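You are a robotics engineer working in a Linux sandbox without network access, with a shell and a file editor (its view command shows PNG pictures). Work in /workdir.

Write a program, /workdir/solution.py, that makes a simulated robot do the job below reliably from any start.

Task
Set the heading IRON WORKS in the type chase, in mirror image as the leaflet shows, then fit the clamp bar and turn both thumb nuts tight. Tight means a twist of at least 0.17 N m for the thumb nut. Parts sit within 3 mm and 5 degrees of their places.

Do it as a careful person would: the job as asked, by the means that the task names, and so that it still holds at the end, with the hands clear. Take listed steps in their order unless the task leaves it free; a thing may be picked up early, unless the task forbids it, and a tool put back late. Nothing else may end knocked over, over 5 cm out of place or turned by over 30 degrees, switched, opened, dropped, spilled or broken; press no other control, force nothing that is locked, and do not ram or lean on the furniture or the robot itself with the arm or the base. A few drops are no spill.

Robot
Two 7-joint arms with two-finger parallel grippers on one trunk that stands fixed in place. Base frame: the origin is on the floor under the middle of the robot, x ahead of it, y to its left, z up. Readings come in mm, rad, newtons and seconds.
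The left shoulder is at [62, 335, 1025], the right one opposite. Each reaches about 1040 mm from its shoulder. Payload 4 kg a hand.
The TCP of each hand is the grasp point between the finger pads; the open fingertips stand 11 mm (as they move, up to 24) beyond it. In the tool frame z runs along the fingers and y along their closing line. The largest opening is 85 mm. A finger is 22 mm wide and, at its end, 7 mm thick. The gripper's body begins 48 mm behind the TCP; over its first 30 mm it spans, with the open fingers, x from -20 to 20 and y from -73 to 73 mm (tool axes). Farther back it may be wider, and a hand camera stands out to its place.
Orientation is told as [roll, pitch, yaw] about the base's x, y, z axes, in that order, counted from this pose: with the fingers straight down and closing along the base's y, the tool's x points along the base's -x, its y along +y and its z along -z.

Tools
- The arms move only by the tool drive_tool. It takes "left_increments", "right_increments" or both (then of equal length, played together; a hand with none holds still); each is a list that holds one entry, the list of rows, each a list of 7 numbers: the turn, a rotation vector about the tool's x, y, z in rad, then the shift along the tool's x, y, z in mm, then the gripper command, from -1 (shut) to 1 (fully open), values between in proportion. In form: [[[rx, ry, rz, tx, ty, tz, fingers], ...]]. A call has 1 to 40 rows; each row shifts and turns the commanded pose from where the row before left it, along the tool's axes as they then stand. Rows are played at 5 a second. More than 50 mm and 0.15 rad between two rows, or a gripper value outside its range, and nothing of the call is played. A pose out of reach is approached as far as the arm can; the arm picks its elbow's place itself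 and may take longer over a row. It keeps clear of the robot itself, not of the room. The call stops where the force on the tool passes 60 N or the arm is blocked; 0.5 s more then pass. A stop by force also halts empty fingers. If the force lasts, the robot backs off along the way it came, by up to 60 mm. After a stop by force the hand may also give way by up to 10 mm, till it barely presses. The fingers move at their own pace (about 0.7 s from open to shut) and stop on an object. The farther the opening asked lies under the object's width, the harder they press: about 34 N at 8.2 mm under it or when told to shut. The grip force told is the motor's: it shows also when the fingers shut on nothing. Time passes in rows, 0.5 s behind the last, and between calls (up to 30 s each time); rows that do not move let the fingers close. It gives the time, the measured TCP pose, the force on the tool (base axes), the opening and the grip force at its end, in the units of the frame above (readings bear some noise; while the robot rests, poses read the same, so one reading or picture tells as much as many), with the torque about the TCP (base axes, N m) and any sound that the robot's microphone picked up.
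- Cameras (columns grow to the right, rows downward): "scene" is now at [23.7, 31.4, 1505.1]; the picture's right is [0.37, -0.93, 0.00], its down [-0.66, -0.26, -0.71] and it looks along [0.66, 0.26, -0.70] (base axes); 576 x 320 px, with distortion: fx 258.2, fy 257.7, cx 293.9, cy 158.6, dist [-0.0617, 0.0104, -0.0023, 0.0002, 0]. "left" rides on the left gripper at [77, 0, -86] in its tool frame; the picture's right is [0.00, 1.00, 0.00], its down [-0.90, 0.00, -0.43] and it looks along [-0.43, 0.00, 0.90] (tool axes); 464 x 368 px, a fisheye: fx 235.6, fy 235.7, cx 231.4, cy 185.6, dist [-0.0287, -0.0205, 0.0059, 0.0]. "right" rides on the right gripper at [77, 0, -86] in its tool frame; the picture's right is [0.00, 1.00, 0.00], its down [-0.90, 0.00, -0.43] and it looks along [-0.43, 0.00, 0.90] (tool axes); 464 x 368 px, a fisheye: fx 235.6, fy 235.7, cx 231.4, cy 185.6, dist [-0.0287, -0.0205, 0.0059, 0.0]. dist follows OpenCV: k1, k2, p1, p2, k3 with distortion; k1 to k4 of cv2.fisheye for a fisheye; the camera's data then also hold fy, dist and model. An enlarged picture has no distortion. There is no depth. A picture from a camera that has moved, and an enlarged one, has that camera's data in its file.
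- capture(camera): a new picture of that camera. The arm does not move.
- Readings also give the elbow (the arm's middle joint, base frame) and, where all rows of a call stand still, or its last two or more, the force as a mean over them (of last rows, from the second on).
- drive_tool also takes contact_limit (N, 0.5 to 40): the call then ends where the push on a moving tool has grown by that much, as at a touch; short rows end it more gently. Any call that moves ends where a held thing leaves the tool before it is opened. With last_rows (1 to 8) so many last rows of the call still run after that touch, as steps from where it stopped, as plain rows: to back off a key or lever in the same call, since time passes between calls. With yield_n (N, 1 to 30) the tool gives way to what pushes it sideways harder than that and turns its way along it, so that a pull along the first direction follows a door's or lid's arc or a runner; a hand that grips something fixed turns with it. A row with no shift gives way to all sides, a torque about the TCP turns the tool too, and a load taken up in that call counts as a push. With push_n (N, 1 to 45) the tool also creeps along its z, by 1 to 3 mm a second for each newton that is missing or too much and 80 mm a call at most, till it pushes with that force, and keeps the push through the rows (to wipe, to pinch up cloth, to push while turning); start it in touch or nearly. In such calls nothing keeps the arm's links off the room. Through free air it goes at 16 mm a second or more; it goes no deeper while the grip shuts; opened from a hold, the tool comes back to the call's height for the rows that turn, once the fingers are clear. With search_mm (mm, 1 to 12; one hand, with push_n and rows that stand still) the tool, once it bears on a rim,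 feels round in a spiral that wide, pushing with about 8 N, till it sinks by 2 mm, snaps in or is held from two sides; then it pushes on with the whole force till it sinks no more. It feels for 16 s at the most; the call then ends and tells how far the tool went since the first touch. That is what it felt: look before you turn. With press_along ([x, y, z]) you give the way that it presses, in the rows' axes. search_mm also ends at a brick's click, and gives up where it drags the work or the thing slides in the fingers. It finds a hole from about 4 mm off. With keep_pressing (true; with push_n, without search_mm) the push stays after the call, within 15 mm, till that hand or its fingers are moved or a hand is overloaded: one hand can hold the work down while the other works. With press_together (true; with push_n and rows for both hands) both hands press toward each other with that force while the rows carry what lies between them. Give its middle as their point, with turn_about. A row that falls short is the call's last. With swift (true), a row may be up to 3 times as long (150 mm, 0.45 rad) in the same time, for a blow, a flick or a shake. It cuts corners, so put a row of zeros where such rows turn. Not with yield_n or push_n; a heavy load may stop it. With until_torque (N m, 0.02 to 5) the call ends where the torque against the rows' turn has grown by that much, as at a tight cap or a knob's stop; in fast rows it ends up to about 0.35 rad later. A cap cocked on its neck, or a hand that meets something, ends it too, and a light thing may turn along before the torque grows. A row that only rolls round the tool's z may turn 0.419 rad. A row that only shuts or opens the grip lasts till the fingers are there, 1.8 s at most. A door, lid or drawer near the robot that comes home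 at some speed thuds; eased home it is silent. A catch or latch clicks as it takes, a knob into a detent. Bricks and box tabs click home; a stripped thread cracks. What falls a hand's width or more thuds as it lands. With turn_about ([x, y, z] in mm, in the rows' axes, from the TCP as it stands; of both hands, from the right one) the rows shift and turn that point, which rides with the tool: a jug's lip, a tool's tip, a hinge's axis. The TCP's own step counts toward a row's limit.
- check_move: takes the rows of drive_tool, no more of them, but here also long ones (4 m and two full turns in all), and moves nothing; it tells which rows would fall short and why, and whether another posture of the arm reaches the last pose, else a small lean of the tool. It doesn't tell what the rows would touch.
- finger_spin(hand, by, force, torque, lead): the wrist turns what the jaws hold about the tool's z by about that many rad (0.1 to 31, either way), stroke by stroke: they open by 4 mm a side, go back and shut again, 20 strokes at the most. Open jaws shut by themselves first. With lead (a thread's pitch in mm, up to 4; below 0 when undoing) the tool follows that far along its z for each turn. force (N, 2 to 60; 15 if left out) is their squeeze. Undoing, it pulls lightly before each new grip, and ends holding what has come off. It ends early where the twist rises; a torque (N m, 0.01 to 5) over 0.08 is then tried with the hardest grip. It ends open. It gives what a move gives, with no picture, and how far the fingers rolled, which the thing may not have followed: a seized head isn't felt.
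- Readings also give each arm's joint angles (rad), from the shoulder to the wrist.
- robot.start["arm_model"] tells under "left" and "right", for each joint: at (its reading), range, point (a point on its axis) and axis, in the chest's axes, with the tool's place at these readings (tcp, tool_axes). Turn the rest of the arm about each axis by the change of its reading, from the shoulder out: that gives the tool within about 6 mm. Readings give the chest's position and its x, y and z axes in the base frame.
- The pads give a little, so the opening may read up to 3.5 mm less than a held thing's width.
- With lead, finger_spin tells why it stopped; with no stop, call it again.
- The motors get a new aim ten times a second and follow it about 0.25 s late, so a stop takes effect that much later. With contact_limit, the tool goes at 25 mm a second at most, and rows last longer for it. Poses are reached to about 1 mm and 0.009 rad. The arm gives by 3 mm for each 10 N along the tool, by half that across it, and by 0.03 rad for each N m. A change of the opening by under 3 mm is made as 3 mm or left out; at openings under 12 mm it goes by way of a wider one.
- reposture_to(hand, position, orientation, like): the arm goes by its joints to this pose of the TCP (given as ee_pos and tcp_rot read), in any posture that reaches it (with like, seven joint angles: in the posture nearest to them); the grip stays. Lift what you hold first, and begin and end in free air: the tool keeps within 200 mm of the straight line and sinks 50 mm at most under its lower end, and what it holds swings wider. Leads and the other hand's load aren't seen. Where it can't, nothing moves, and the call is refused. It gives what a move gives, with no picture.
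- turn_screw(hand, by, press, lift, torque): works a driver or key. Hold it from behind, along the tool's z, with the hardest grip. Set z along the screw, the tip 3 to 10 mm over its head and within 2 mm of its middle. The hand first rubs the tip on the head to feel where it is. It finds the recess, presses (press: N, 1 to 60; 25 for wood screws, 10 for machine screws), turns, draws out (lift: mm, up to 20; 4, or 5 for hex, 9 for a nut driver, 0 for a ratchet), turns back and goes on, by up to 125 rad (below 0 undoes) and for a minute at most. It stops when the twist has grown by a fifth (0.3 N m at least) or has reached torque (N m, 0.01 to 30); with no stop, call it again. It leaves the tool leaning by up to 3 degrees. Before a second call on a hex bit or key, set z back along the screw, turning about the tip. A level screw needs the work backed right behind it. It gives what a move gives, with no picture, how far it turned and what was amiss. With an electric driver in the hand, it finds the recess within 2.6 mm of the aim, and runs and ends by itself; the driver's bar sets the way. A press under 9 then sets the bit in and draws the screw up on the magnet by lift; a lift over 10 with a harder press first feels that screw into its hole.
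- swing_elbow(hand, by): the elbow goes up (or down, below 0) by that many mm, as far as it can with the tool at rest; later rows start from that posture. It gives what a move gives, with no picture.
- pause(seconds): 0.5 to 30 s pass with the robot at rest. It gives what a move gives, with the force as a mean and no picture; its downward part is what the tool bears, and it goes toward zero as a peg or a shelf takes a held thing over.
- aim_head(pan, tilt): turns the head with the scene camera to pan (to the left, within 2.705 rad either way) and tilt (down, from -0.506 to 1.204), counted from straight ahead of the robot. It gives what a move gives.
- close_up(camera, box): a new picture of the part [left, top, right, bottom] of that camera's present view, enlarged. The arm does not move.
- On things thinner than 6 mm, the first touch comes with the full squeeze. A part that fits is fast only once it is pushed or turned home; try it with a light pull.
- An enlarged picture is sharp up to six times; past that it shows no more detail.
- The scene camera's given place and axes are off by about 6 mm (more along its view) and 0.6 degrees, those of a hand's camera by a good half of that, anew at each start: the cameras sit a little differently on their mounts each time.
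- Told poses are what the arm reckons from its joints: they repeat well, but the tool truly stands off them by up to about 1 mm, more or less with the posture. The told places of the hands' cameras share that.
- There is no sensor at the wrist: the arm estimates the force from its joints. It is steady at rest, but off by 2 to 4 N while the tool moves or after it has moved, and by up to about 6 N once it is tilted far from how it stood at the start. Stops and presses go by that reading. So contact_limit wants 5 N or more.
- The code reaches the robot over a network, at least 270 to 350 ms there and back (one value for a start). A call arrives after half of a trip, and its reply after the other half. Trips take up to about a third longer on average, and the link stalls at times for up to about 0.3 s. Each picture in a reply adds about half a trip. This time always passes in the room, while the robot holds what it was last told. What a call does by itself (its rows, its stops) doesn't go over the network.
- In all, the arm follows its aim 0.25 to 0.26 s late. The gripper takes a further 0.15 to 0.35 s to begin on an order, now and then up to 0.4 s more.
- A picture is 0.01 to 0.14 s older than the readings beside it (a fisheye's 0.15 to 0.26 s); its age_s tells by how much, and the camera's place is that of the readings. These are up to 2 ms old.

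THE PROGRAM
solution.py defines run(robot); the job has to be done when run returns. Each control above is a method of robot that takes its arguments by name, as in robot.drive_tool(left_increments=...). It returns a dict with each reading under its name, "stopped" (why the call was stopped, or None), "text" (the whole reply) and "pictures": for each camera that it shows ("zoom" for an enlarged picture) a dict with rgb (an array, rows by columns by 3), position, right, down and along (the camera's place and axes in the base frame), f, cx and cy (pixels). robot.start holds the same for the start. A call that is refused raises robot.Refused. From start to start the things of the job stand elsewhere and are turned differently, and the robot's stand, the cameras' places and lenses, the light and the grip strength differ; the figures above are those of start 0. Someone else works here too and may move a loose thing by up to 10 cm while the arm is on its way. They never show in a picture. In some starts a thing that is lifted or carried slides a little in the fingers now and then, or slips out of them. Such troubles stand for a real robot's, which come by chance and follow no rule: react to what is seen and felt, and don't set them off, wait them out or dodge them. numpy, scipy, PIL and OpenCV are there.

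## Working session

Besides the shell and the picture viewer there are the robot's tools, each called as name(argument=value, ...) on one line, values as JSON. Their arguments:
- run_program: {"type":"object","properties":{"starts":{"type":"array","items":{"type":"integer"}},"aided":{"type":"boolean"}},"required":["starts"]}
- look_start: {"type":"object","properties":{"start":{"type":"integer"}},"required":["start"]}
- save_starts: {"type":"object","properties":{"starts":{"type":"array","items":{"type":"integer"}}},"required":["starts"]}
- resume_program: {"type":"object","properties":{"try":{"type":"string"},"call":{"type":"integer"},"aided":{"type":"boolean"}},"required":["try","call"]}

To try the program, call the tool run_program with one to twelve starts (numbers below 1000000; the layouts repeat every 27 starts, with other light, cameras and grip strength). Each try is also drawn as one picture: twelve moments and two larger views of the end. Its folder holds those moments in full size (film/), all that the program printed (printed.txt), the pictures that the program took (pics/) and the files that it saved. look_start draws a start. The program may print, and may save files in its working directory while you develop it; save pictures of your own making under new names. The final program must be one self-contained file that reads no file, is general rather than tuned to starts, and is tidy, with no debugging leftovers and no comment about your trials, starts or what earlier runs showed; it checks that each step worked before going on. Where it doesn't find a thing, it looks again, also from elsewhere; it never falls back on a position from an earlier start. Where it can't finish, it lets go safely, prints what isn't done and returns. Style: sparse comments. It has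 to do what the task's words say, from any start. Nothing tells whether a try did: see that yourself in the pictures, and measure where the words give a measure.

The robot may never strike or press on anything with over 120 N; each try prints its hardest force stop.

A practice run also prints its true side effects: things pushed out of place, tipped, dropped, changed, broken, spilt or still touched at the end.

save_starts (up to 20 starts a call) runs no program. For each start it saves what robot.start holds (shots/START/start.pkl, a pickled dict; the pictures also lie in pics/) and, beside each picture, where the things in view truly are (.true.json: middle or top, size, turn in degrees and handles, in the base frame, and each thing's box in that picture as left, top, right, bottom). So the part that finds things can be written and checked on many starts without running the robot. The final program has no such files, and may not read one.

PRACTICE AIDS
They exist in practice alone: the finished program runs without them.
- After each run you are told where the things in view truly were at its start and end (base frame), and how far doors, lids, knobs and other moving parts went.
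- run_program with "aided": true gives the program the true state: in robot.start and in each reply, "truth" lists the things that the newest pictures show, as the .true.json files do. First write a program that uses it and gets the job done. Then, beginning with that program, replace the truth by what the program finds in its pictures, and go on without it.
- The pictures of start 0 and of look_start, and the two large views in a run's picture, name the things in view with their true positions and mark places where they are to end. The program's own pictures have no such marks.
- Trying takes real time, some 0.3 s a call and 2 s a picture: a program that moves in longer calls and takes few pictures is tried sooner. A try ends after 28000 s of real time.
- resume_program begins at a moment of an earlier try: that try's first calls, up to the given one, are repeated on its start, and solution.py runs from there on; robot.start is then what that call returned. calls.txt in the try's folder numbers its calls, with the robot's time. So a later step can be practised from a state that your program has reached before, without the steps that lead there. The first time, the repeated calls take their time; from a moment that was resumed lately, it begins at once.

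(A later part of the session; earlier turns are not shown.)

```bash
cd /workdir && wc -l src/*.py && cat src/c_arm.py
```

```text
   324 src/a_geom.py
   619 src/b_vision.py
   157 src/c_arm.py
   297 src/d_job.py
   337 src/e_hands.py
   343 src/f_job.py
  2077 total
# ---------------------------------------------------------------- the arms

SHOULDERS = dict(left=np.array([62.0, 335, 1025]), right=np.array([62.0, -335, 1025]))
UPPER_ARM, FOREARM, WRIST, STRETCH = 421.0, 314.0, 309.5, 722.0


class Trouble(Exception):
    """Something went wrong that another try may mend."""


class DeadEnd(Exception):
    """Something went wrong for good."""


def split(pose):
    """A hand's pose as its heading and its lean about its own level axes."""
    yaw = np.arctan2(pose[1, 0] - pose[0, 1], pose[0, 0] + pose[1, 1])
    return yaw, rotation_vector(flat(yaw=-yaw) @ pose)


def joined(position, yaw, lean=(0, 0, 0)):
    return flat(*position, yaw) @ frame(turn=lean)


def along(start, end, pose):
    """The pose on the straight way from start to end that is nearest to a pose."""
    way = end[:3, 3] - start[:3, 3]
    return shifted(end, way * (way @ (pose[:3, 3] - end[:3, 3])) / (way @ way + 1e-9))


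class Arm:
    """One arm. Its poses are those of the hand frame, as the hand's camera tells them."""

    def __init__(self, robot, side):
        self.robot, self.side, self.shoulder = robot, side, SHOULDERS[side]
        self.optics = robot.start["pictures"][side]
        self.lens, self.offset = np.zeros(6), np.zeros(3)
        self.read(robot.start)
        self.aim, self.gap = self.pose, min(self.opening, OPEN)

    def read(self, reply):
        roll, pitch, yaw = reply[self.side + "_tcp_rot"]
        self.told = (flat(*reply[self.side + "_ee_pos"], yaw) @ frame(turn=(0, pitch, 0)) @ frame(turn=(roll, 0, 0)))
        self.opening = reply[self.side + "_opening"]
        self.force = np.array(reply[self.side + "_ft_force"])
        self.roll = reply[self.side + "_joint angles"][6]
        return reply["stopped"]

    @property
    def pose(self):
        return shifted(self.told, self.offset)

    def wrist(self, pose):
        return apply(pose, (0, 0, WRIST)) - self.shoulder

    def bearing(self, point):
        return np.arctan2(point[1] - self.shoulder[1], point[0] - self.shoulder[0])

    def twist(self, pose):
        """About how far the last joint stands from the middle of its range."""
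        return wrap(split(pose)[0] - self.bearing(pose[:3, 3]) + PI)

    def slack(self, pose):
        """Positive where the arm reaches a pose with some room in every joint."""
        wrist = self.wrist(pose)
        distance = norm(wrist)
        cosine = (FOREARM ** 2 + distance ** 2 - UPPER_ARM ** 2) / (2 * FOREARM * distance)
        dip = np.arccos(np.clip(cosine, -1, 1)) - np.arcsin(wrist[2] / distance)
        bend = np.arctan2(pose[2, 2], -pose[:2, 2] @ wrist[:2] / norm(wrist[:2])) - dip
        return min(STRETCH - distance, 100 * (bend - 0.35), 100 * (PI - 0.45 - abs(self.twist(pose))))

    def drawn_in(self, pose):
        wrist = self.wrist(pose)
        level = np.sqrt((STRETCH + 5) ** 2 - wrist[2] ** 2)
        return shifted(pose, -wrist * [1, 1, 0] * max(0, 1 - level / norm(wrist[:2])))

    def path(self, targets, step, turn):
        """The poses on the way through the targets, turning the way that the last joint has room for."""
        poses = [self.aim]
        sign = -1 if self.side == "left" else 1
        twist = sign * self.roll + wrap(self.twist(self.aim) - sign * self.roll)
        for target in targets:
            (yaw, lean), (_, end_lean) = split(poses[-1]), split(target)
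            start, way = poses[-1][:3, 3], target[:3, 3] - poses[-1][:3, 3]
            swing = self.twist(target) - twist + self.bearing(target[:3, 3]) - self.bearing(start)
            twist = self.twist(target)
            n = int(max(norm(way) / step, (abs(swing) + norm(end_lean - lean)) / turn)) + 1
            poses += [self.drawn_in(joined(start + t * way, yaw + t * swing, lean + t * (end_lean - lean)))
                      for t in np.arange(1, n) / n] + [target]
        return poses

    def drive(self, *targets, step=36.0, turn=0.14, settle=2, **options):
        """Returns why the arm stopped short, or None."""
        changes = [inv(a) @ b for a, b in itertools.pairwise(self.path(targets, step, turn))] + [np.eye(4)] * settle
        rows = [[*rotation_vector(c) * TOOL_AXES, *c[:3, 3] * TOOL_AXES, 2 * self.gap / OPEN - 1] for c in changes]
        for i in range(0, len(rows), 40):
            increments = {self.side + "_increments": [np.array(rows[i:i + 40]).tolist()]}
            stopped = self.read(self.robot.drive_tool(**increments, **options))
            if stopped:
                on_line = targets and "row's line" in stopped
                self.aim = along(self.aim, targets[0], self.pose) if on_line else self.pose
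                return stopped
        self.aim = targets[-1] if targets else self.aim

    def arrived(self):
        """After a move through free air: evens out the aim with the reading, and tells whether they agree."""
        miss = inv(self.aim) @ self.pose
        shift, turn = miss[:3, 3], rotation_vector(miss)
        self.aim = self.aim @ frame(0.25 * shift, 0.25 * turn) if norm(shift) < 3 and norm(turn) < 0.03 else self.pose
        return norm(shift) < 8 and norm(turn) < 0.08

    def move(self, *targets, **options):
        """A move through free air, which has to arrive."""
        stopped = self.drive(*targets, **options)
        if stopped or not self.arrived():
            raise Trouble(f"the {self.side} arm did not get where it was sent ({stopped or 'out of reach'})")

    def fingers(self, gap):
        self.gap = float(np.clip(gap, 0, OPEN))
        self.drive(settle=1)

    def spin(self, torque):
        """Turns what the fingers span down its thread; returns the twist at which that ended, if any."""
        stopped = self.read(self.robot.finger_spin(hand=self.side, by=25, force=20, torque=torque, lead=PITCH)) or ""
        self.aim, self.gap = self.pose, self.opening
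        told = re.search(r"([\d.]+) N m", stopped)
        return torque if "torque asked" in stopped else float(told[1]) if told else 0.0

    def look(self, points):
        """An enlarged picture that shows these points."""
        q = apply(inv(self.pose @ MOUNT), points)
        radius = norm(q[:, :2], axis=1) + 1e-6
        angle = np.minimum(np.arctan2(radius, q[:, 2]), 0.8)
        angle *= np.polyval([*self.optics["dist"][::-1], 1], angle ** 2)
        uv = q[:, :2] * (angle / radius * self.optics["f"])[:, None] + [self.optics["cx"], self.optics["cy"]]
        box = np.clip([uv.min(0), uv.max(0) + 1], 0, np.array(self.optics["rgb"].shape[1::-1]) - 1)
        view = View(self.robot.close_up(camera=self.side, box=[int(v) for v in box.ravel()])["pictures"]["zoom"], self)
        offset = view.hand[:3, 3] - self.told[:3, 3]
        self.aim, self.offset = shifted(self.aim, offset - self.offset), offset
        return view

    def look_round(self, point, angle):
        """An enlarged picture that spans this angle to each side of a point."""
        camera = self.pose @ MOUNT
        reach = np.tan(angle) * norm(point - camera[:3, 3])
        return self.look([point + s * reach * camera[:3, k] for k in (0, 1) for s in (1, -1)])

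    def viewpoint(self, point, distance, twist=0.0, lean=0.0):
        """A pose with the camera aimed at a point, leaning toward the shoulder as far as the reach needs."""
        bearing = self.bearing(point)
        upright = flat(yaw=bearing + PI + twist)
        upright[:3, 3] = -apply(upright @ MOUNT, (0, 0, distance))
        poses = [frame(point, a * np.array([np.sin(bearing), -np.cos(bearing), 0])) @ upright
                 for a in np.arange(lean, 1.0, 0.03)]
        return next((p for p in poses if norm(self.wrist(p)) < STRETCH - 15), self.drawn_in(poses[-1]))
```

```bash
cd /workdir && cat src/d_job.py src/f_job.py
```

```text
# ---------------------------------------------------------------- the steps

class Step:
    def __init__(self, kind, place, name):
        self.kind, self.place, self.name = kind, place, name


def leaflet_lines():
    lines = []
    for number, (y, kinds) in enumerate(LINES, 1):
        widths = [SHAPES[kind].size[0] for kind in kinds]
        lines.append([Step(kind, flat(WALL - end + width / 2, y, FLOOR), f"{kind} in line {number}")
                      for kind, width, end in zip(kinds, widths, np.cumsum(widths))])
    return lines


TYPE_LINES = leaflet_lines()
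BAR = Step("bar", flat(STUD_X - HOLE_X, 0, FLOOR), "clamp bar")
NUTS = [Step("nut", flat(STUD_X, s * STUD_Y, FLOOR + 10), f"thumb nut {n}") for n, s in ((1, 1), (2, -1))]
STEPS = [*TYPE_LINES[0], *TYPE_LINES[1], BAR, *NUTS]
NEEDED = {step.kind for step in STEPS}
WORKSPACE = [np.array([690.0, y, 740.0]) for y in (620, 420, 220, 20, -180)]
CARRY, HOVER = 45.0, 60.0
TWISTS = (0.3,) * 6 + (0.25, 0.22, 0.2, 0.2)


def chase_with(steps):
    """The shape of the chase with the parts of these steps in it."""
    forme = Shape(SHAPES["chase"].size)
    forme.samples, forme.solids = SHAPES["chase"].samples, list(SHAPES["chase"].solids)
    for step in steps:
        shape, at = SHAPES[step.kind], step.place[:3, 3]
        samples = shape.samples[::2] + np.pad(at, (0, 11))
        samples[:, 13] *= 0.6
        forme.samples = np.vstack([forme.samples, samples])
        forme.solids += [(at + low, at + high) for low, high in shape.solids]
    return forme


# ---------------------------------------------------------------- looking about

class Scene:
    """What is known of the things on the table, and the ways to look at them."""

    def __init__(self, robot):
        self.robot = robot
        self.left, self.right = Arm(robot, "left"), Arm(robot, "right")
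        self.level = WORKSPACE[0][2]
        self.active = self.chase = self.table = self.firm_ground = self.held = None
        self.loose, self.done = [], set()
        self.setbacks = 0

    @property
    def todo(self):
        return [step for step in STEPS if step not in self.done]

    def lacks(self, kind):
        return sum(part.kind == kind for part in self.loose) < sum(step.kind == kind for step in self.todo)

    def fitted(self, but=None):
        return [(self.chase @ step.place, bounds(step.kind)) for step in STEPS if step in self.done - {but}]

    def chase_boxes(self):
        return [(self.chase, box) for box in SHAPES["chase"].solids]

    def obstacles(self, but=None):
        return [part.solid for part in self.loose if part is not but] + self.chase_boxes() + self.fitted()

    def spot(self, pose, height=0.0):
        return np.array([*pose[:2, 3], self.level + height])

    def on_table(self, part):
        return part.upright and abs(part.pose[2, 3] - self.level) < 3

    def on_chase(self, part):
        return not box_distance(apply(inv(self.chase), part.centre) * [1, 1, 0], SHAPES["chase"].box) > 4

    def use(self, arm):
        if self.active is not arm:
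            self.park(self.right if arm is self.left else self.left)
            self.active = arm
        if arm is self.right and not arm.lens.any():
            arm.lens = lens_by_pads([self.look_at_pads(arm, gap) for gap in (40, OPEN)])

    def rise(self, arm, height=CARRY + 5):
        lift = self.level + height - apply(arm.aim, hand_points(round(arm.opening)))[:, 2].min()
        if lift > 0:
            arm.move(arm.drawn_in(raised(arm.aim, lift + 3)), settle=0)

    def room(self, hand, opening=OPEN):
        return self.table.room_at(apply(hand, hand_points(round(opening)))).min() if self.table else np.inf

    def clear_way(self, arm, *targets):
        """The targets, with a detour if the hand would swing into what stands at the back of the table."""
        def least_room(way):
            return min(self.room(pose, arm.gap) for pose in arm.path(way, 40, 0.3))

        start, *rest = targets
        ways = [[start, shifted(start, -back * EX), *[shifted(pose, -back * EX) for pose in rest], rest[-1]]
                for back in (40, 80, 120)]
        enough = min(3, self.room(start, arm.gap), self.room(rest[-1], arm.gap)) - 1
        return next((way for way in [targets] + ways if least_room(way) > enough), ways[-1])

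    def go(self, arm, pose, gap=OPEN):
        self.use(arm)
        self.rise(arm)
        if not self.held:
            arm.gap = gap
        arm.move(*self.clear_way(arm, arm.aim, arm.drawn_in(pose))[1:])

    def park(self, arm):
        self.rise(arm)
        point = arm.shoulder + [330, 0.5 * arm.shoulder[1], 35]
        up = arm.drawn_in(raised(arm.aim, np.clip(point[2] - arm.aim[2, 3], 0, 100)))
        arm.move(*self.clear_way(arm, up, flat(*point, arm.bearing(point) + PI)))

    def face(self, point, distance, twist=0.0, lean=0.0, gap=OPEN):
        """Aims the left hand's camera at a point; after a setback, from a slightly different side."""
        pose = self.left.viewpoint(point, distance, twist + 0.2 * np.sin(2.4 * self.setbacks), lean)
        self.go(self.left, shifted(pose, EX * min(0, self.room(pose) - 10)), gap)

    def look_at_pads(self, arm, gap):
        arm.fingers(gap)
        half = arm.opening / 2 + 14
        return arm.look(apply(arm.pose, corners(((-11, -half, -32), (11, half, 32)))))

    def look_from_sides(self, point, angle):
        for twist, lean in ((0.0, 0.0), (2.0, 0.0), (-2.0, 0.0)):
            self.face(point, 230, twist, lean)
            yield self.left.look_round(point, angle)

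    def sweep(self, turn):
        twist, shift = ((0.0, (0, 0, 0)), (0.7, (-50, 60, 0)), (-0.7, (30, -60, 0)))[turn % 3]
        for point in WORKSPACE:
            point = np.array([*point[:2], self.level]) + shift
            self.face(point, 400, twist, 0.44)
            yield self.left.look_round(point, 0.53)

    def aim_of(self, view):
        eye, axis = view.camera[:3, 3], view.camera[:3, 2]
        return flat(*(eye + axis * (self.level - eye[2]) / axis[2]))

    def survey(self):
        views = list(self.sweep(self.setbacks))
        self.level = table_level(views, WORKSPACE)
        found = [part for view in views for part in find(view, "chase", self.aim_of(view), 250, spread=UNKNOWN_HEIGHT)]
        if not found or not self.learn_camera(max(found, key=lambda part: part.score).pose):
            raise Trouble("the chase was not found")
        self.table = Table(views, flat(*WORKSPACE[2][:2], self.level), self.chase)
        for view in views:
            self.note(view, self.aim_of(view), 270)
        spots = [part.centre for part in self.loose] + list(apply(self.chase, corners(bounds("chase"))))
        self.firm_ground = cv2.convexHull(np.float32(spots)[:, :2].copy())
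        for step in STEPS:
            if self.lacks(step.kind):
                self.seek(step.kind)

    def learn_camera(self, chase):
        arm, pads, views = self.left, [], []
        for twist, distance, gap in ((2.0, 230, OPEN), (0.0, 290, 40), (-2.0, 230, OPEN)):
            self.face(apply(chase, (0, 0, 15)), distance, twist, gap=gap)
            views.append(arm.look(apply(chase, 1.15 * corners(bounds("chase")))))
            if twist >= 0:
                pads.append(self.look_at_pads(arm, gap))
        fits = [calibrate(pads, views, flat(*chase[:3, 3], yaw_of(chase) + turn)) for turn in (0, PI)]
        quality, arm.lens, self.chase = max(fits, key=lambda fit: fit[0])
        self.level = self.chase[2, 3]
        return quality > 0.62

    def note(self, view, around, radius):
        """Updates the parts that stand on the table from a picture, and returns those seen in it."""
        cover = [(self.chase, SHAPES["chase"].box)] + self.fitted()
        cover += [part.solid for part in self.loose if not self.on_table(part)]
        seen = distinct([part for sort in ("letter", "spacer", "nut", "bar")
                         for part in find(view, sort, around, radius, cover, self.table) if part.score > 0.55])
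        for part in seen:
            part.pose = flat(*self.spot(part.pose), yaw_of(part.pose))
        moved = [old for old in self.loose for part in seen if part.kind == old.kind and part.score > 0.7
                 and overlap(part, old) and apart(part.pose, old.pose) > 6]
        self.loose = distinct([old for old in self.loose if old not in moved] + seen)
        return seen

    def track_chase(self, views, cover=()):
        """Updates the chase's pose from pictures; tells whether it is still about where it was."""
        forme = chase_with([step for step in STEPS if step in self.done])
        cover = [part.solid for part in self.loose if apart(part.pose, self.chase) < 170] + list(cover)
        spread = (5, 5, 0.12, 0.02, 0.02, 10)
        near = refine(views, forme, self.chase, spread, cover, REACHES[2:])
        shifts = np.arange(-9, 10) * 0.8
        grid = guesses(shifts, shifts, yaw=shifts[3:-3])
        far = refine(views, forme, self.chase, spread, cover, (1, 1, 0.7, 0.6), grid=grid)
        pose, quality = far if far[1] > near[1] + 0.03 else near
        if quality > 0.45:
            self.chase = flat(*pose[:2, 3], np.clip(pose[2, 3], self.level - 1, self.level + 1), yaw_of(pose))
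        return quality > 0.45

    def find_chase(self):
        point = self.spot(self.chase)
        for twist in (0.0, 1.2, -1.2):
            self.face(point, 380, twist, 0.44)
            view = self.left.look_round(point, 0.55)
            for part in find(view, "chase", flat(*point), 170):
                before = self.chase
                self.chase = flat(*part.pose[:3, 3], yaw_of(before) + wrap(yaw_of(part.pose) - yaw_of(before), PI))
                if self.track_chase([view]):
                    return self.note(view, flat(*point), 250)
                self.chase = before
        raise Trouble("the chase is not to be seen")

    def seek(self, kind, near=None):
        """Looks for a part: round where it was, standing or fallen, else all over the table."""
        if near is not None:
            for twist in (0.0, 1.3):
                self.face(self.spot(near), 300, twist, 0.44)
                self.note(self.left.look_round(self.spot(near), 0.52), flat(*self.spot(near)), 190)
                if not self.lacks(kind):
                    return self.make_sure(kind, near)
            for place in [near] + [shifted(near, 105 * axis) for axis in (EX, EY, -EX, -EY)]:
                if (place is near or self.table.margin(place[:3, 3])) and self.locate(kind, place, 75):
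                    return
        for view in self.sweep(self.setbacks + 1):
            self.note(view, self.aim_of(view), 270)
            for offset in (0 * EX, 140 * EX, -140 * EX, 140 * EY, -140 * EY):
                tile = shifted(self.aim_of(view), offset)
                self.note(self.left.look_round(tile[:3, 3], 0.35), tile, 105)
            if not self.lacks(kind):
                return
        raise Trouble(f"a {kind} is missing")

    def make_sure(self, kind, near):
        """In a single picture, a fallen part can pass for a standing one."""
        for part in sorted((p for p in self.loose if p.kind == kind), key=lambda p: apart(p.pose, near))[:1]:
            if part.score < 0.78 and self.on_table(part):
                self.loose.remove(part)
                if not self.locate(kind, part.pose, 35):
                    self.loose.append(part)

    def locate(self, kind, near, radius):
        """Looks from three sides for a part that may lie in any pose; tells whether it was found."""
        point = self.spot(near)
        views = list(self.look_from_sides(point + 15 * EZ, np.arctan((radius + 35) / 230)))
        if apart(near, self.chase) < 170 and not self.track_chase(views):
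            self.find_chase()
        solids = [part.solid for part in self.loose if part.score > 0.7 or part.kind == kind]
        solids = [solid for solid in solids + self.chase_boxes() + self.fitted() if apart(solid[0], near) < 240]
        for part in find_fallen(views, kind, point, radius, solids)[:1]:
            if part.score > (0.5 if kind in GLYPHS else 0.45):
                if kind in ("spacer", "nut"):
                    part.pose = max(swapped(part, 1), key=lambda pose: pose[2, 2])
                if tilt_of(part.pose) < 0.12 and abs(part.pose[2, 3] - self.level) < 4:
                    part.pose = flat(*self.spot(part.pose), yaw_of(part.pose))
                self.loose = [other for other in self.loose if not overlap(other, part)] + [part]
                return True
        return False

    def recheck(self, part, grasp):
        """Looks at a part from just above its grasp; tells whether it is still there."""
        arm = grasp.arm
        self.go(arm, raised(part.pose @ grasp.grip, HOVER), grasp.width + grasp.spare)
        view = arm.look_round(part.centre, 0.5)
        self.loose.remove(part)
        if not self.on_table(part):
            pose, quality = refine([view], part.shape, part.pose, (2, 2, 0.1, 0.1, 0.1, 0.1), self.obstacles(),
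                                   middle=flat(*part.centre))
            if quality > 0.25:
                part.pose = pose
                self.loose.append(part)
            return quality > 0.25
        for other in self.note(view, part.pose, 65):
            if other.kind == part.kind and apart(other.pose, part.pose) < 20 and other in self.loose:
                turn = wrap(yaw_of(other.pose) - yaw_of(part.pose), part.shape.period)
                part.pose, part.score = flat(*other.pose[:3, 3], yaw_of(part.pose) + turn), other.score
                self.loose[self.loose.index(other)] = part
                return True
        return False

    def measure(self, step, views, slid=8.0):
        """The part at a step's place, if it is there. A block may have slid away from the end wall by so much."""
        place = self.chase @ step.place
        cover = self.chase_boxes() + self.fitted(step) * (slid < 10)
        if step.kind == "nut":
            spread, starts = (0.1, 0.1, 6, 0.1, 0.1, 0.1), guesses(z=range(0, 12, 2))
        elif step.kind == "bar":
            spread, starts = (1, 1, 0.1, 0.1, 0.1, 1), guesses()
        else:
            xs = np.arange(2, -slid, -2)
            if step.kind in GLYPHS:
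                xs = max(xs, key=lambda x: sum(ink_levels(view, step.kind, place @ flat(x))[1] for view in views))
                xs = (xs - 1, xs, xs + 1)
            spread, starts = (slid, 1, 0.1, 0.1, 0.1, 2), guesses(xs)
        part = Part(step.kind, *refine(views, SHAPES[step.kind], place, spread, cover, starts=starts))
        return part if part.score > 0.38 else None

    def offset(self, step, part):
        return (inv(self.chase @ step.place) @ part.pose)[:3, 3]


# ---------------------------------------------------------------- the job

class Job(Handler):
    def __init__(self, robot):
        super().__init__(robot)
        self.drawn = np.zeros(3)

    def run(self):
        for _ in range(5 * len(STEPS)):
            if not self.todo or self.setbacks > 9:
< truncated lines 308-327 >
...ore and takes the hands away."""
        for action in (self.empty_hand, self.put_chase_back, self.inspect, lambda: self.park(self.active or self.left)):
            try:
                action()
            except (Trouble, self.robot.Refused) as trouble:
                print(trouble)
        print("Not done: " + ", ".join(step.name for step in self.todo) if self.todo else "All is set and tight.")

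    def inspect(self):
        if self.done:
            views = self.look_over_chase()
            for step in set(self.done):
                part = self.measure(step, views)
                if part is None or norm(self.offset(step, part)) > 3:
                    self.done.remove(step)

    # ------------------------------------------------------------ putting things right

    def empty_hand(self):
        if self.held:
            pose = self.free_place(self.held, self.grasp, face_up(self.held.pose))
            if pose is None:
                raise Trouble("there is no room to put it down")
            self.put_down(pose)

    def put_right(self):
        """Deals with whatever is held, lost or astray in the chase."""
        self.empty_hand()
        for _ in range(2 * len(STEPS)):
            self.find_lost()
            strays = [part for part in self.loose if self.on_chase(part)]
            if strays:
                self.shift(max(strays, key=lambda part: 5 * part.centre[2] - apply(inv(self.chase), part.centre)[0]))
                self.disturbed = True
            elif self.disturbed:
                self.take_stock()
            else:
                return

    def look_over_chase(self):
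        for _ in range(2):
            views = list(itertools.islice(self.look_from_sides(self.spot(self.chase, 20), 0.5), 2))
            if self.track_chase(views):
                return views
            self.find_chase()
        raise Trouble("the chase is not to be seen")

    def take_stock(self):
        """Checks the type that is set; closes gaps in it, and takes back the steps of what has left its channel."""
        views = self.look_over_chase()
        self.disturbed = False
        for line in TYPE_LINES if BAR not in self.done else ():
            line = [step for step in line if step in self.done]
            parts = [self.measure(step, views) or self.measure(step, views, 70) for step in line]
            if None in parts:
                for step, part in list(zip(line, parts))[parts.index(None):]:
                    self.done.remove(step)
                    if part:
                        self.loose.append(part)
                    else:
                        self.lose(Part(step.kind, self.chase @ step.place))
            elif parts:
                self.close_gap(line[-1], parts[-1])

    # ------------------------------------------------------------ bringing the chase within reach

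    def chase_in_reach(self, chase, margin=0.0):
        away = chase[:3, 3] - self.left.shoulder
        chase = shifted(chase, margin * away * [1, 1, 0] / norm(away[:2]))
        return all(self.fitting_grips(step, chase)[1] for step in self.todo)

    def draw_chase_near(self):
        arm = self.left
        toward = arm.bearing(self.chase[:3, 3]) + PI
        plans = []
        for angle in toward + np.arange(-4, 5) / 5:
            ways = (d * np.array([np.cos(angle), np.sin(angle), 0]) for d in range(10, 200, 4))
            way = next((w for w in ways if self.chase_in_reach(shifted(self.chase, w), 8)), None)
            if way is not None:
                swept = [(shifted(self.chase, t * way), SHAPES["chase"].box) for t in (0.3, 0.65, 1)]
                blockers = [part for part in self.loose if any(
                    box_distance(apply(inv(pose), part.centre), box) < norm(part.shape.size[:2]) / 2 + 8
                    for pose, box in swept)]
                cost = norm(way) + sum(4 if part.kind in NEEDED else 500 for part in blockers)
                plans.append((cost, way, swept, blockers))
        if not plans:
            raise Trouble("the chase cannot be brought within reach")
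        _, way, swept, blockers = min(plans, key=lambda plan: plan[0])
        if blockers:
            return self.shift(blockers[0], keep_off=swept)
        options = [(abs(x) / 20 + abs(y) / 15 + 10 * abs(lean), arm,
                    pinch(width, x, y, FLOOR + 2 + 11 * abs(lean), yaw, lean), width)
                   for y, width in ((0, 14.5), (46.3, 17.4), (-46.3, 17.4)) for x in range(-25, 70, 15)
                   for yaw in (0, PI) for lean in (0, 0.2, -0.2, 0.4, -0.4)]
        options += [(8 + 10 * abs(lean), arm, pinch(14, WALL + 7, y, FLOOR + 2 + 11 * abs(lean), yaw, lean), 14)
                    for y in (LINE_Y, -LINE_Y) for yaw in (PI / 2, -PI / 2) for lean in (0, 0.2, -0.2)]
        obstacles = [part.solid for part in self.loose] + self.fitted()
        for grasp in self.workable(Part("chase", self.chase), options, obstacles, 40):
            end = shifted(self.chase @ grasp.grip, way)
            if arm.slack(end) > 0 and self.clearance(end, grasp.width + 8, obstacles) > 1:
                return self.drag_chase(grasp, way)
        raise Trouble("the chase cannot be gripped")

    def drag_chase(self, grasp, way):
        arm = grasp.arm
        self.go(arm, raised(self.chase @ grasp.grip, HOVER), grasp.width + 10)
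        if not self.track_chase([arm.look_round(self.spot(self.chase), 0.6)]):
            return self.find_chase()
        hand = self.chase @ grasp.grip
        arm.move(raised(hand, 22), settle=1)
        self.disturbed = True
        if arm.drive(hand, contact_limit=8) and arm.pose[2, 3] > hand[2, 3] + 2:
            raise Trouble("the fingers met something over the chase")
        arm.fingers(0)
        if abs(arm.opening - grasp.width) < 3:
            arm.drive(shifted(hand, way * (1 + 2 / norm(way))), shifted(hand, way), step=6.0)
            way = (arm.pose[:3, 3] - hand[:3, 3]) * [1, 1, 0]
            self.chase, self.drawn = shifted(self.chase, way), self.drawn + way
        arm.fingers(grasp.width + 8)
        self.go(arm, raised(arm.aim, HOVER + 20), grasp.width + 8)
        if not self.track_chase([arm.look_round(self.spot(self.chase), 0.6)]):
            self.find_chase()
        self.disturbed = False

    def put_chase_back(self):
        """Pushes the finished chase back, along its own axes, to near where it stood."""
        arm = self.left
        for k in (0, 1) if not self.todo else ():
            length = self.drawn @ self.chase[:3, k]
            if abs(length) > 25:
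                out = np.sign(length) * self.chase[:3, k]
                tips = shifted(self.chase @ flat(z=4, yaw=k * PI / 2), (SHAPES["chase"].size[k] / 2 + 21) * out)
                hand = self.shut_hand_at(tips, 50)
                if not arm.drive(hand, contact_limit=8):
                    arm.drive(shifted(hand, -abs(length) * out), contact_limit=40, step=2.0)
                    self.chase = shifted(self.chase, min(0, (arm.pose - hand)[:3, 3] @ out + 10) * out)
                    arm.move(shifted(arm.pose, 8 * out))
                self.look_over_chase()

    # ------------------------------------------------------------ fitting

    def fit(self, step):
        for _ in range(12):
            if self.chase_in_reach(self.chase, 0 if self.done else 5):
                break
            self.draw_chase_near()
            self.find_lost()
        self.take(step)
        seen = self.inspect_hold()
        self.carry(self.chase @ step.place)
        self.line_up(seen)
        self.disturbed = True
        dict(bar=self.fit_bar, nut=self.fit_nut).get(step.kind, self.fit_block)(step)

    def look_at_hold(self):
        part = self.held
        return self.left.look(apply(part.pose, corners(np.add(bounds(part.kind), [[-7], [7]]))))

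    def pose_in_hand(self, view, pose, spread=(3, 0.4, 3, 0.3, 10, 0.5), **how):
        """The held part's pose in the hand's frame by a picture, starting from such a pose, and how well it fits."""
        middle = view.hand @ flat(z=5 - fingertip(self.grasp.width))
        pose, quality = refine([view], self.held.shape, view.hand @ pose, spread, middle=middle, **how)
        return inv(view.hand) @ pose, quality

    def inspect_hold(self):
        """While the part still stands, learns where along the pads it sits, and how it looks there."""
        view = self.look_at_hold()
        expected = inv(view.hand) @ self.held.pose
        standing, _ = self.pose_in_hand(view, expected, (2, 0.4, 0.05, 0.1, 0.1, 0.5), starts=guesses((-2, 0, 2)))
        seen, quality = self.pose_in_hand(view, standing, starts=guesses(z=(0, -1.5)))
        if quality < 0.35:
            self.lose(self.release(self.grasp.spare))
            raise Trouble("the fingers hold something else than was expected")
        self.grasp.grip = self.grasp.grip @ flat(x=(expected - standing)[0, 3])
        return seen

    def line_up(self, seen):
        """Allows for any slide of the held part, and checks the chase under it."""
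        arm, part, grasp = self.left, self.held, self.grasp
        view = self.look_at_hold()
        same = self.pose_in_hand(view, seen, starts=guesses())
        other = self.pose_in_hand(view, seen, starts=guesses((-3, 0, 3), z=(1, -2, -5), pitch=(-12, 0, 12)))
        now, quality = other if other[1] > same[1] + 0.04 else same
        slide = now @ inv(seen)
        tips = np.array([0, 0, 5 - fingertip(grasp.width)])
        shift, turn = apply(slide, tips) - tips, rotation_vector(slide)[1]
        if quality > 0.35 and (norm(shift) > 1.8 or abs(turn) > 0.07):
            grasp.grip = grasp.grip @ inv(frame(tips + shift * [1, 0, 1], (0, turn, 0)) @ frame(-tips))
            part.pose = arm.pose @ inv(grasp.grip)
        if quality < 0.35 or abs(shift[0]) > 3 or abs(shift[2]) > 5 or abs(turn) > 0.2:
            raise Trouble("it has slid in the fingers")
        if not self.track_chase([arm.look_round(apply(arm.pose, (-15, 0, -60)), 0.62)], [part.solid]):
            self.disturbed = True
            self.find_chase()
            raise Trouble("the chase is not where it was")

    def at(self, step, x=0.0, y=0.0, z=0.0):
        return self.chase @ flat(x, y, z) @ step.place

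    def height(self, step):
        return self.offset(step, self.held)[2]

    def check(self, step):
        """Lifts the hand off the part just fitted, and measures that part."""
        arm, place = self.left, self.at(step)
        arm.move(raised(arm.aim, 35))
        views = [arm.look_round(apply(place, (0, 0, 12)), 0.55)]
        self.track_chase(views, [(place, bounds(step.kind))])
        part = self.measure(step, views) or self.measure(step, self.look_over_chase())
        if part is None:
            self.done.discard(step)
            self.lose(Part(step.kind, place))
            raise Trouble("it is not seen in its place")
        return part

    def fit_block(self, step):
        # Pressing down bends the arm outward, so a block goes in more easily from the robot's side.
        inward = -np.sign(self.chase[:2, 1] @ self.left.wrist(self.chase)[:2])
        for x, y in ((-3, 0.4 * inward), (-4.5, 1.4 * inward), (-6, -inward)):
            self.bear(self.at(step, x, y, 26), settle=1)
            self.left.arrived()
            self.bear(self.at(step, x, y, 13), contact_limit=8, settle=0)
            if self.height(step) < 17:
                self.bear(self.at(step, x, y, 0.4), contact_limit=22)
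            if self.height(step) < 3.5:
                break
        else:
            raise Trouble("it did not go into the channel")
        self.push_along(3 - self.offset(step, self.held)[0], 9)
        self.release(4.0)
        self.close_gap(step, self.check(step))

    def push_along(self, distance, force):
        arm = self.left
        way = distance * self.chase[:3, 0]
        arm.drive(shifted(arm.aim, way), contact_limit=force, step=max(1.0, abs(distance) / 25))

    def shut_hand_at(self, tips, height):
        """Takes the shut fingers to above a pose of their tips, and returns the hand's pose down there."""
        arm = self.left
        hands = [tips @ flat(z=fingertip(0), yaw=yaw) for yaw in (0, PI)]
        hand = max(hands, key=lambda hand: min(self.slack(arm, hand, height), self.room(hand, 0)))
        self.go(arm, raised(hand, height), 0)
        return hand

    def close_gap(self, step, part):
        """Pushes a line of type up to the end wall by its last block."""
        arm = self.left
        for _ in range(2):
            gap = -self.offset(step, part)[0]
            if gap < 1.5:
                return
            hand = self.shut_hand_at(self.at(step, -gap - part.shape.size[0] / 2 - 13.5, z=5), 45)
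            arm.drive(hand, contact_limit=8)
            if arm.pose[2, 3] < hand[2, 3] + 8:
                self.push_along(gap + 5, 14)
                arm.drive(shifted(arm.pose, -2 * self.chase[:3, 0]), settle=0)
            arm.move(raised(arm.aim, 25), settle=0)
            arm.gap = 34.0
            part = self.check(step)

    def fit_bar(self, step):
        arm = self.left
        self.bear(self.at(step, -0.3, z=24), settle=1)
        arm.arrived()
        self.bear(self.at(step, -0.3, z=14.3), contact_limit=8)
        if self.height(step) > 17.5:
            self.bear(push_n=9, search_mm=3)
            arm.aim = arm.pose
        if self.height(step) > 17.5:
            raise Trouble("it did not go over the studs")
        self.release(6.0)
        hand = self.shut_hand_at(self.at(step) @ flat(HOLE_X, 0, 10, PI / 2), 35)
        arm.drive(raised(hand, -3), contact_limit=15)
        seated = arm.pose[2, 3] < hand[2, 3] + 2
        arm.move(raised(arm.aim, 20), settle=0)
        arm.gap = OPEN
        if not seated:
            self.lose(Part(step.kind, self.at(step)))
            raise Trouble("it does not sit flat")
        self.check(step)

    def fit_nut(self, step):
        self.bear(self.at(step, z=14), settle=1)
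        self.left.arrived()
        self.bear(self.at(step, z=5), contact_limit=6, step=2.0)
        self.held = None
        for _ in range(3):
            tight = self.run_down(step)
            if self.offset(step, self.check(step))[2] < 1.5 and tight:
                return
            self.span_nut(step)
        raise DeadEnd("it does not run down tight")

    def span_nut(self, step):
        """Sets the open fingers round a nut, high enough to stay off the bar while they follow it down."""
        arm = self.left
        arm.move(flat(*self.at(step, z=6 + fingertip(24))[:3, 3], split(arm.aim)[0]))

    def run_down(self, step):
        """Turns a nut until it has twice withstood the twist, which eases off if the fingers keep slipping."""
        stops = 0
        for torque in TWISTS:
            stops += self.left.spin(torque) >= TWISTS[-1]
            if stops == 2:
                return True
            self.span_nut(step)
        return False


def run(robot):
    job = Job(robot)
    job.run()
    job.finish()
```

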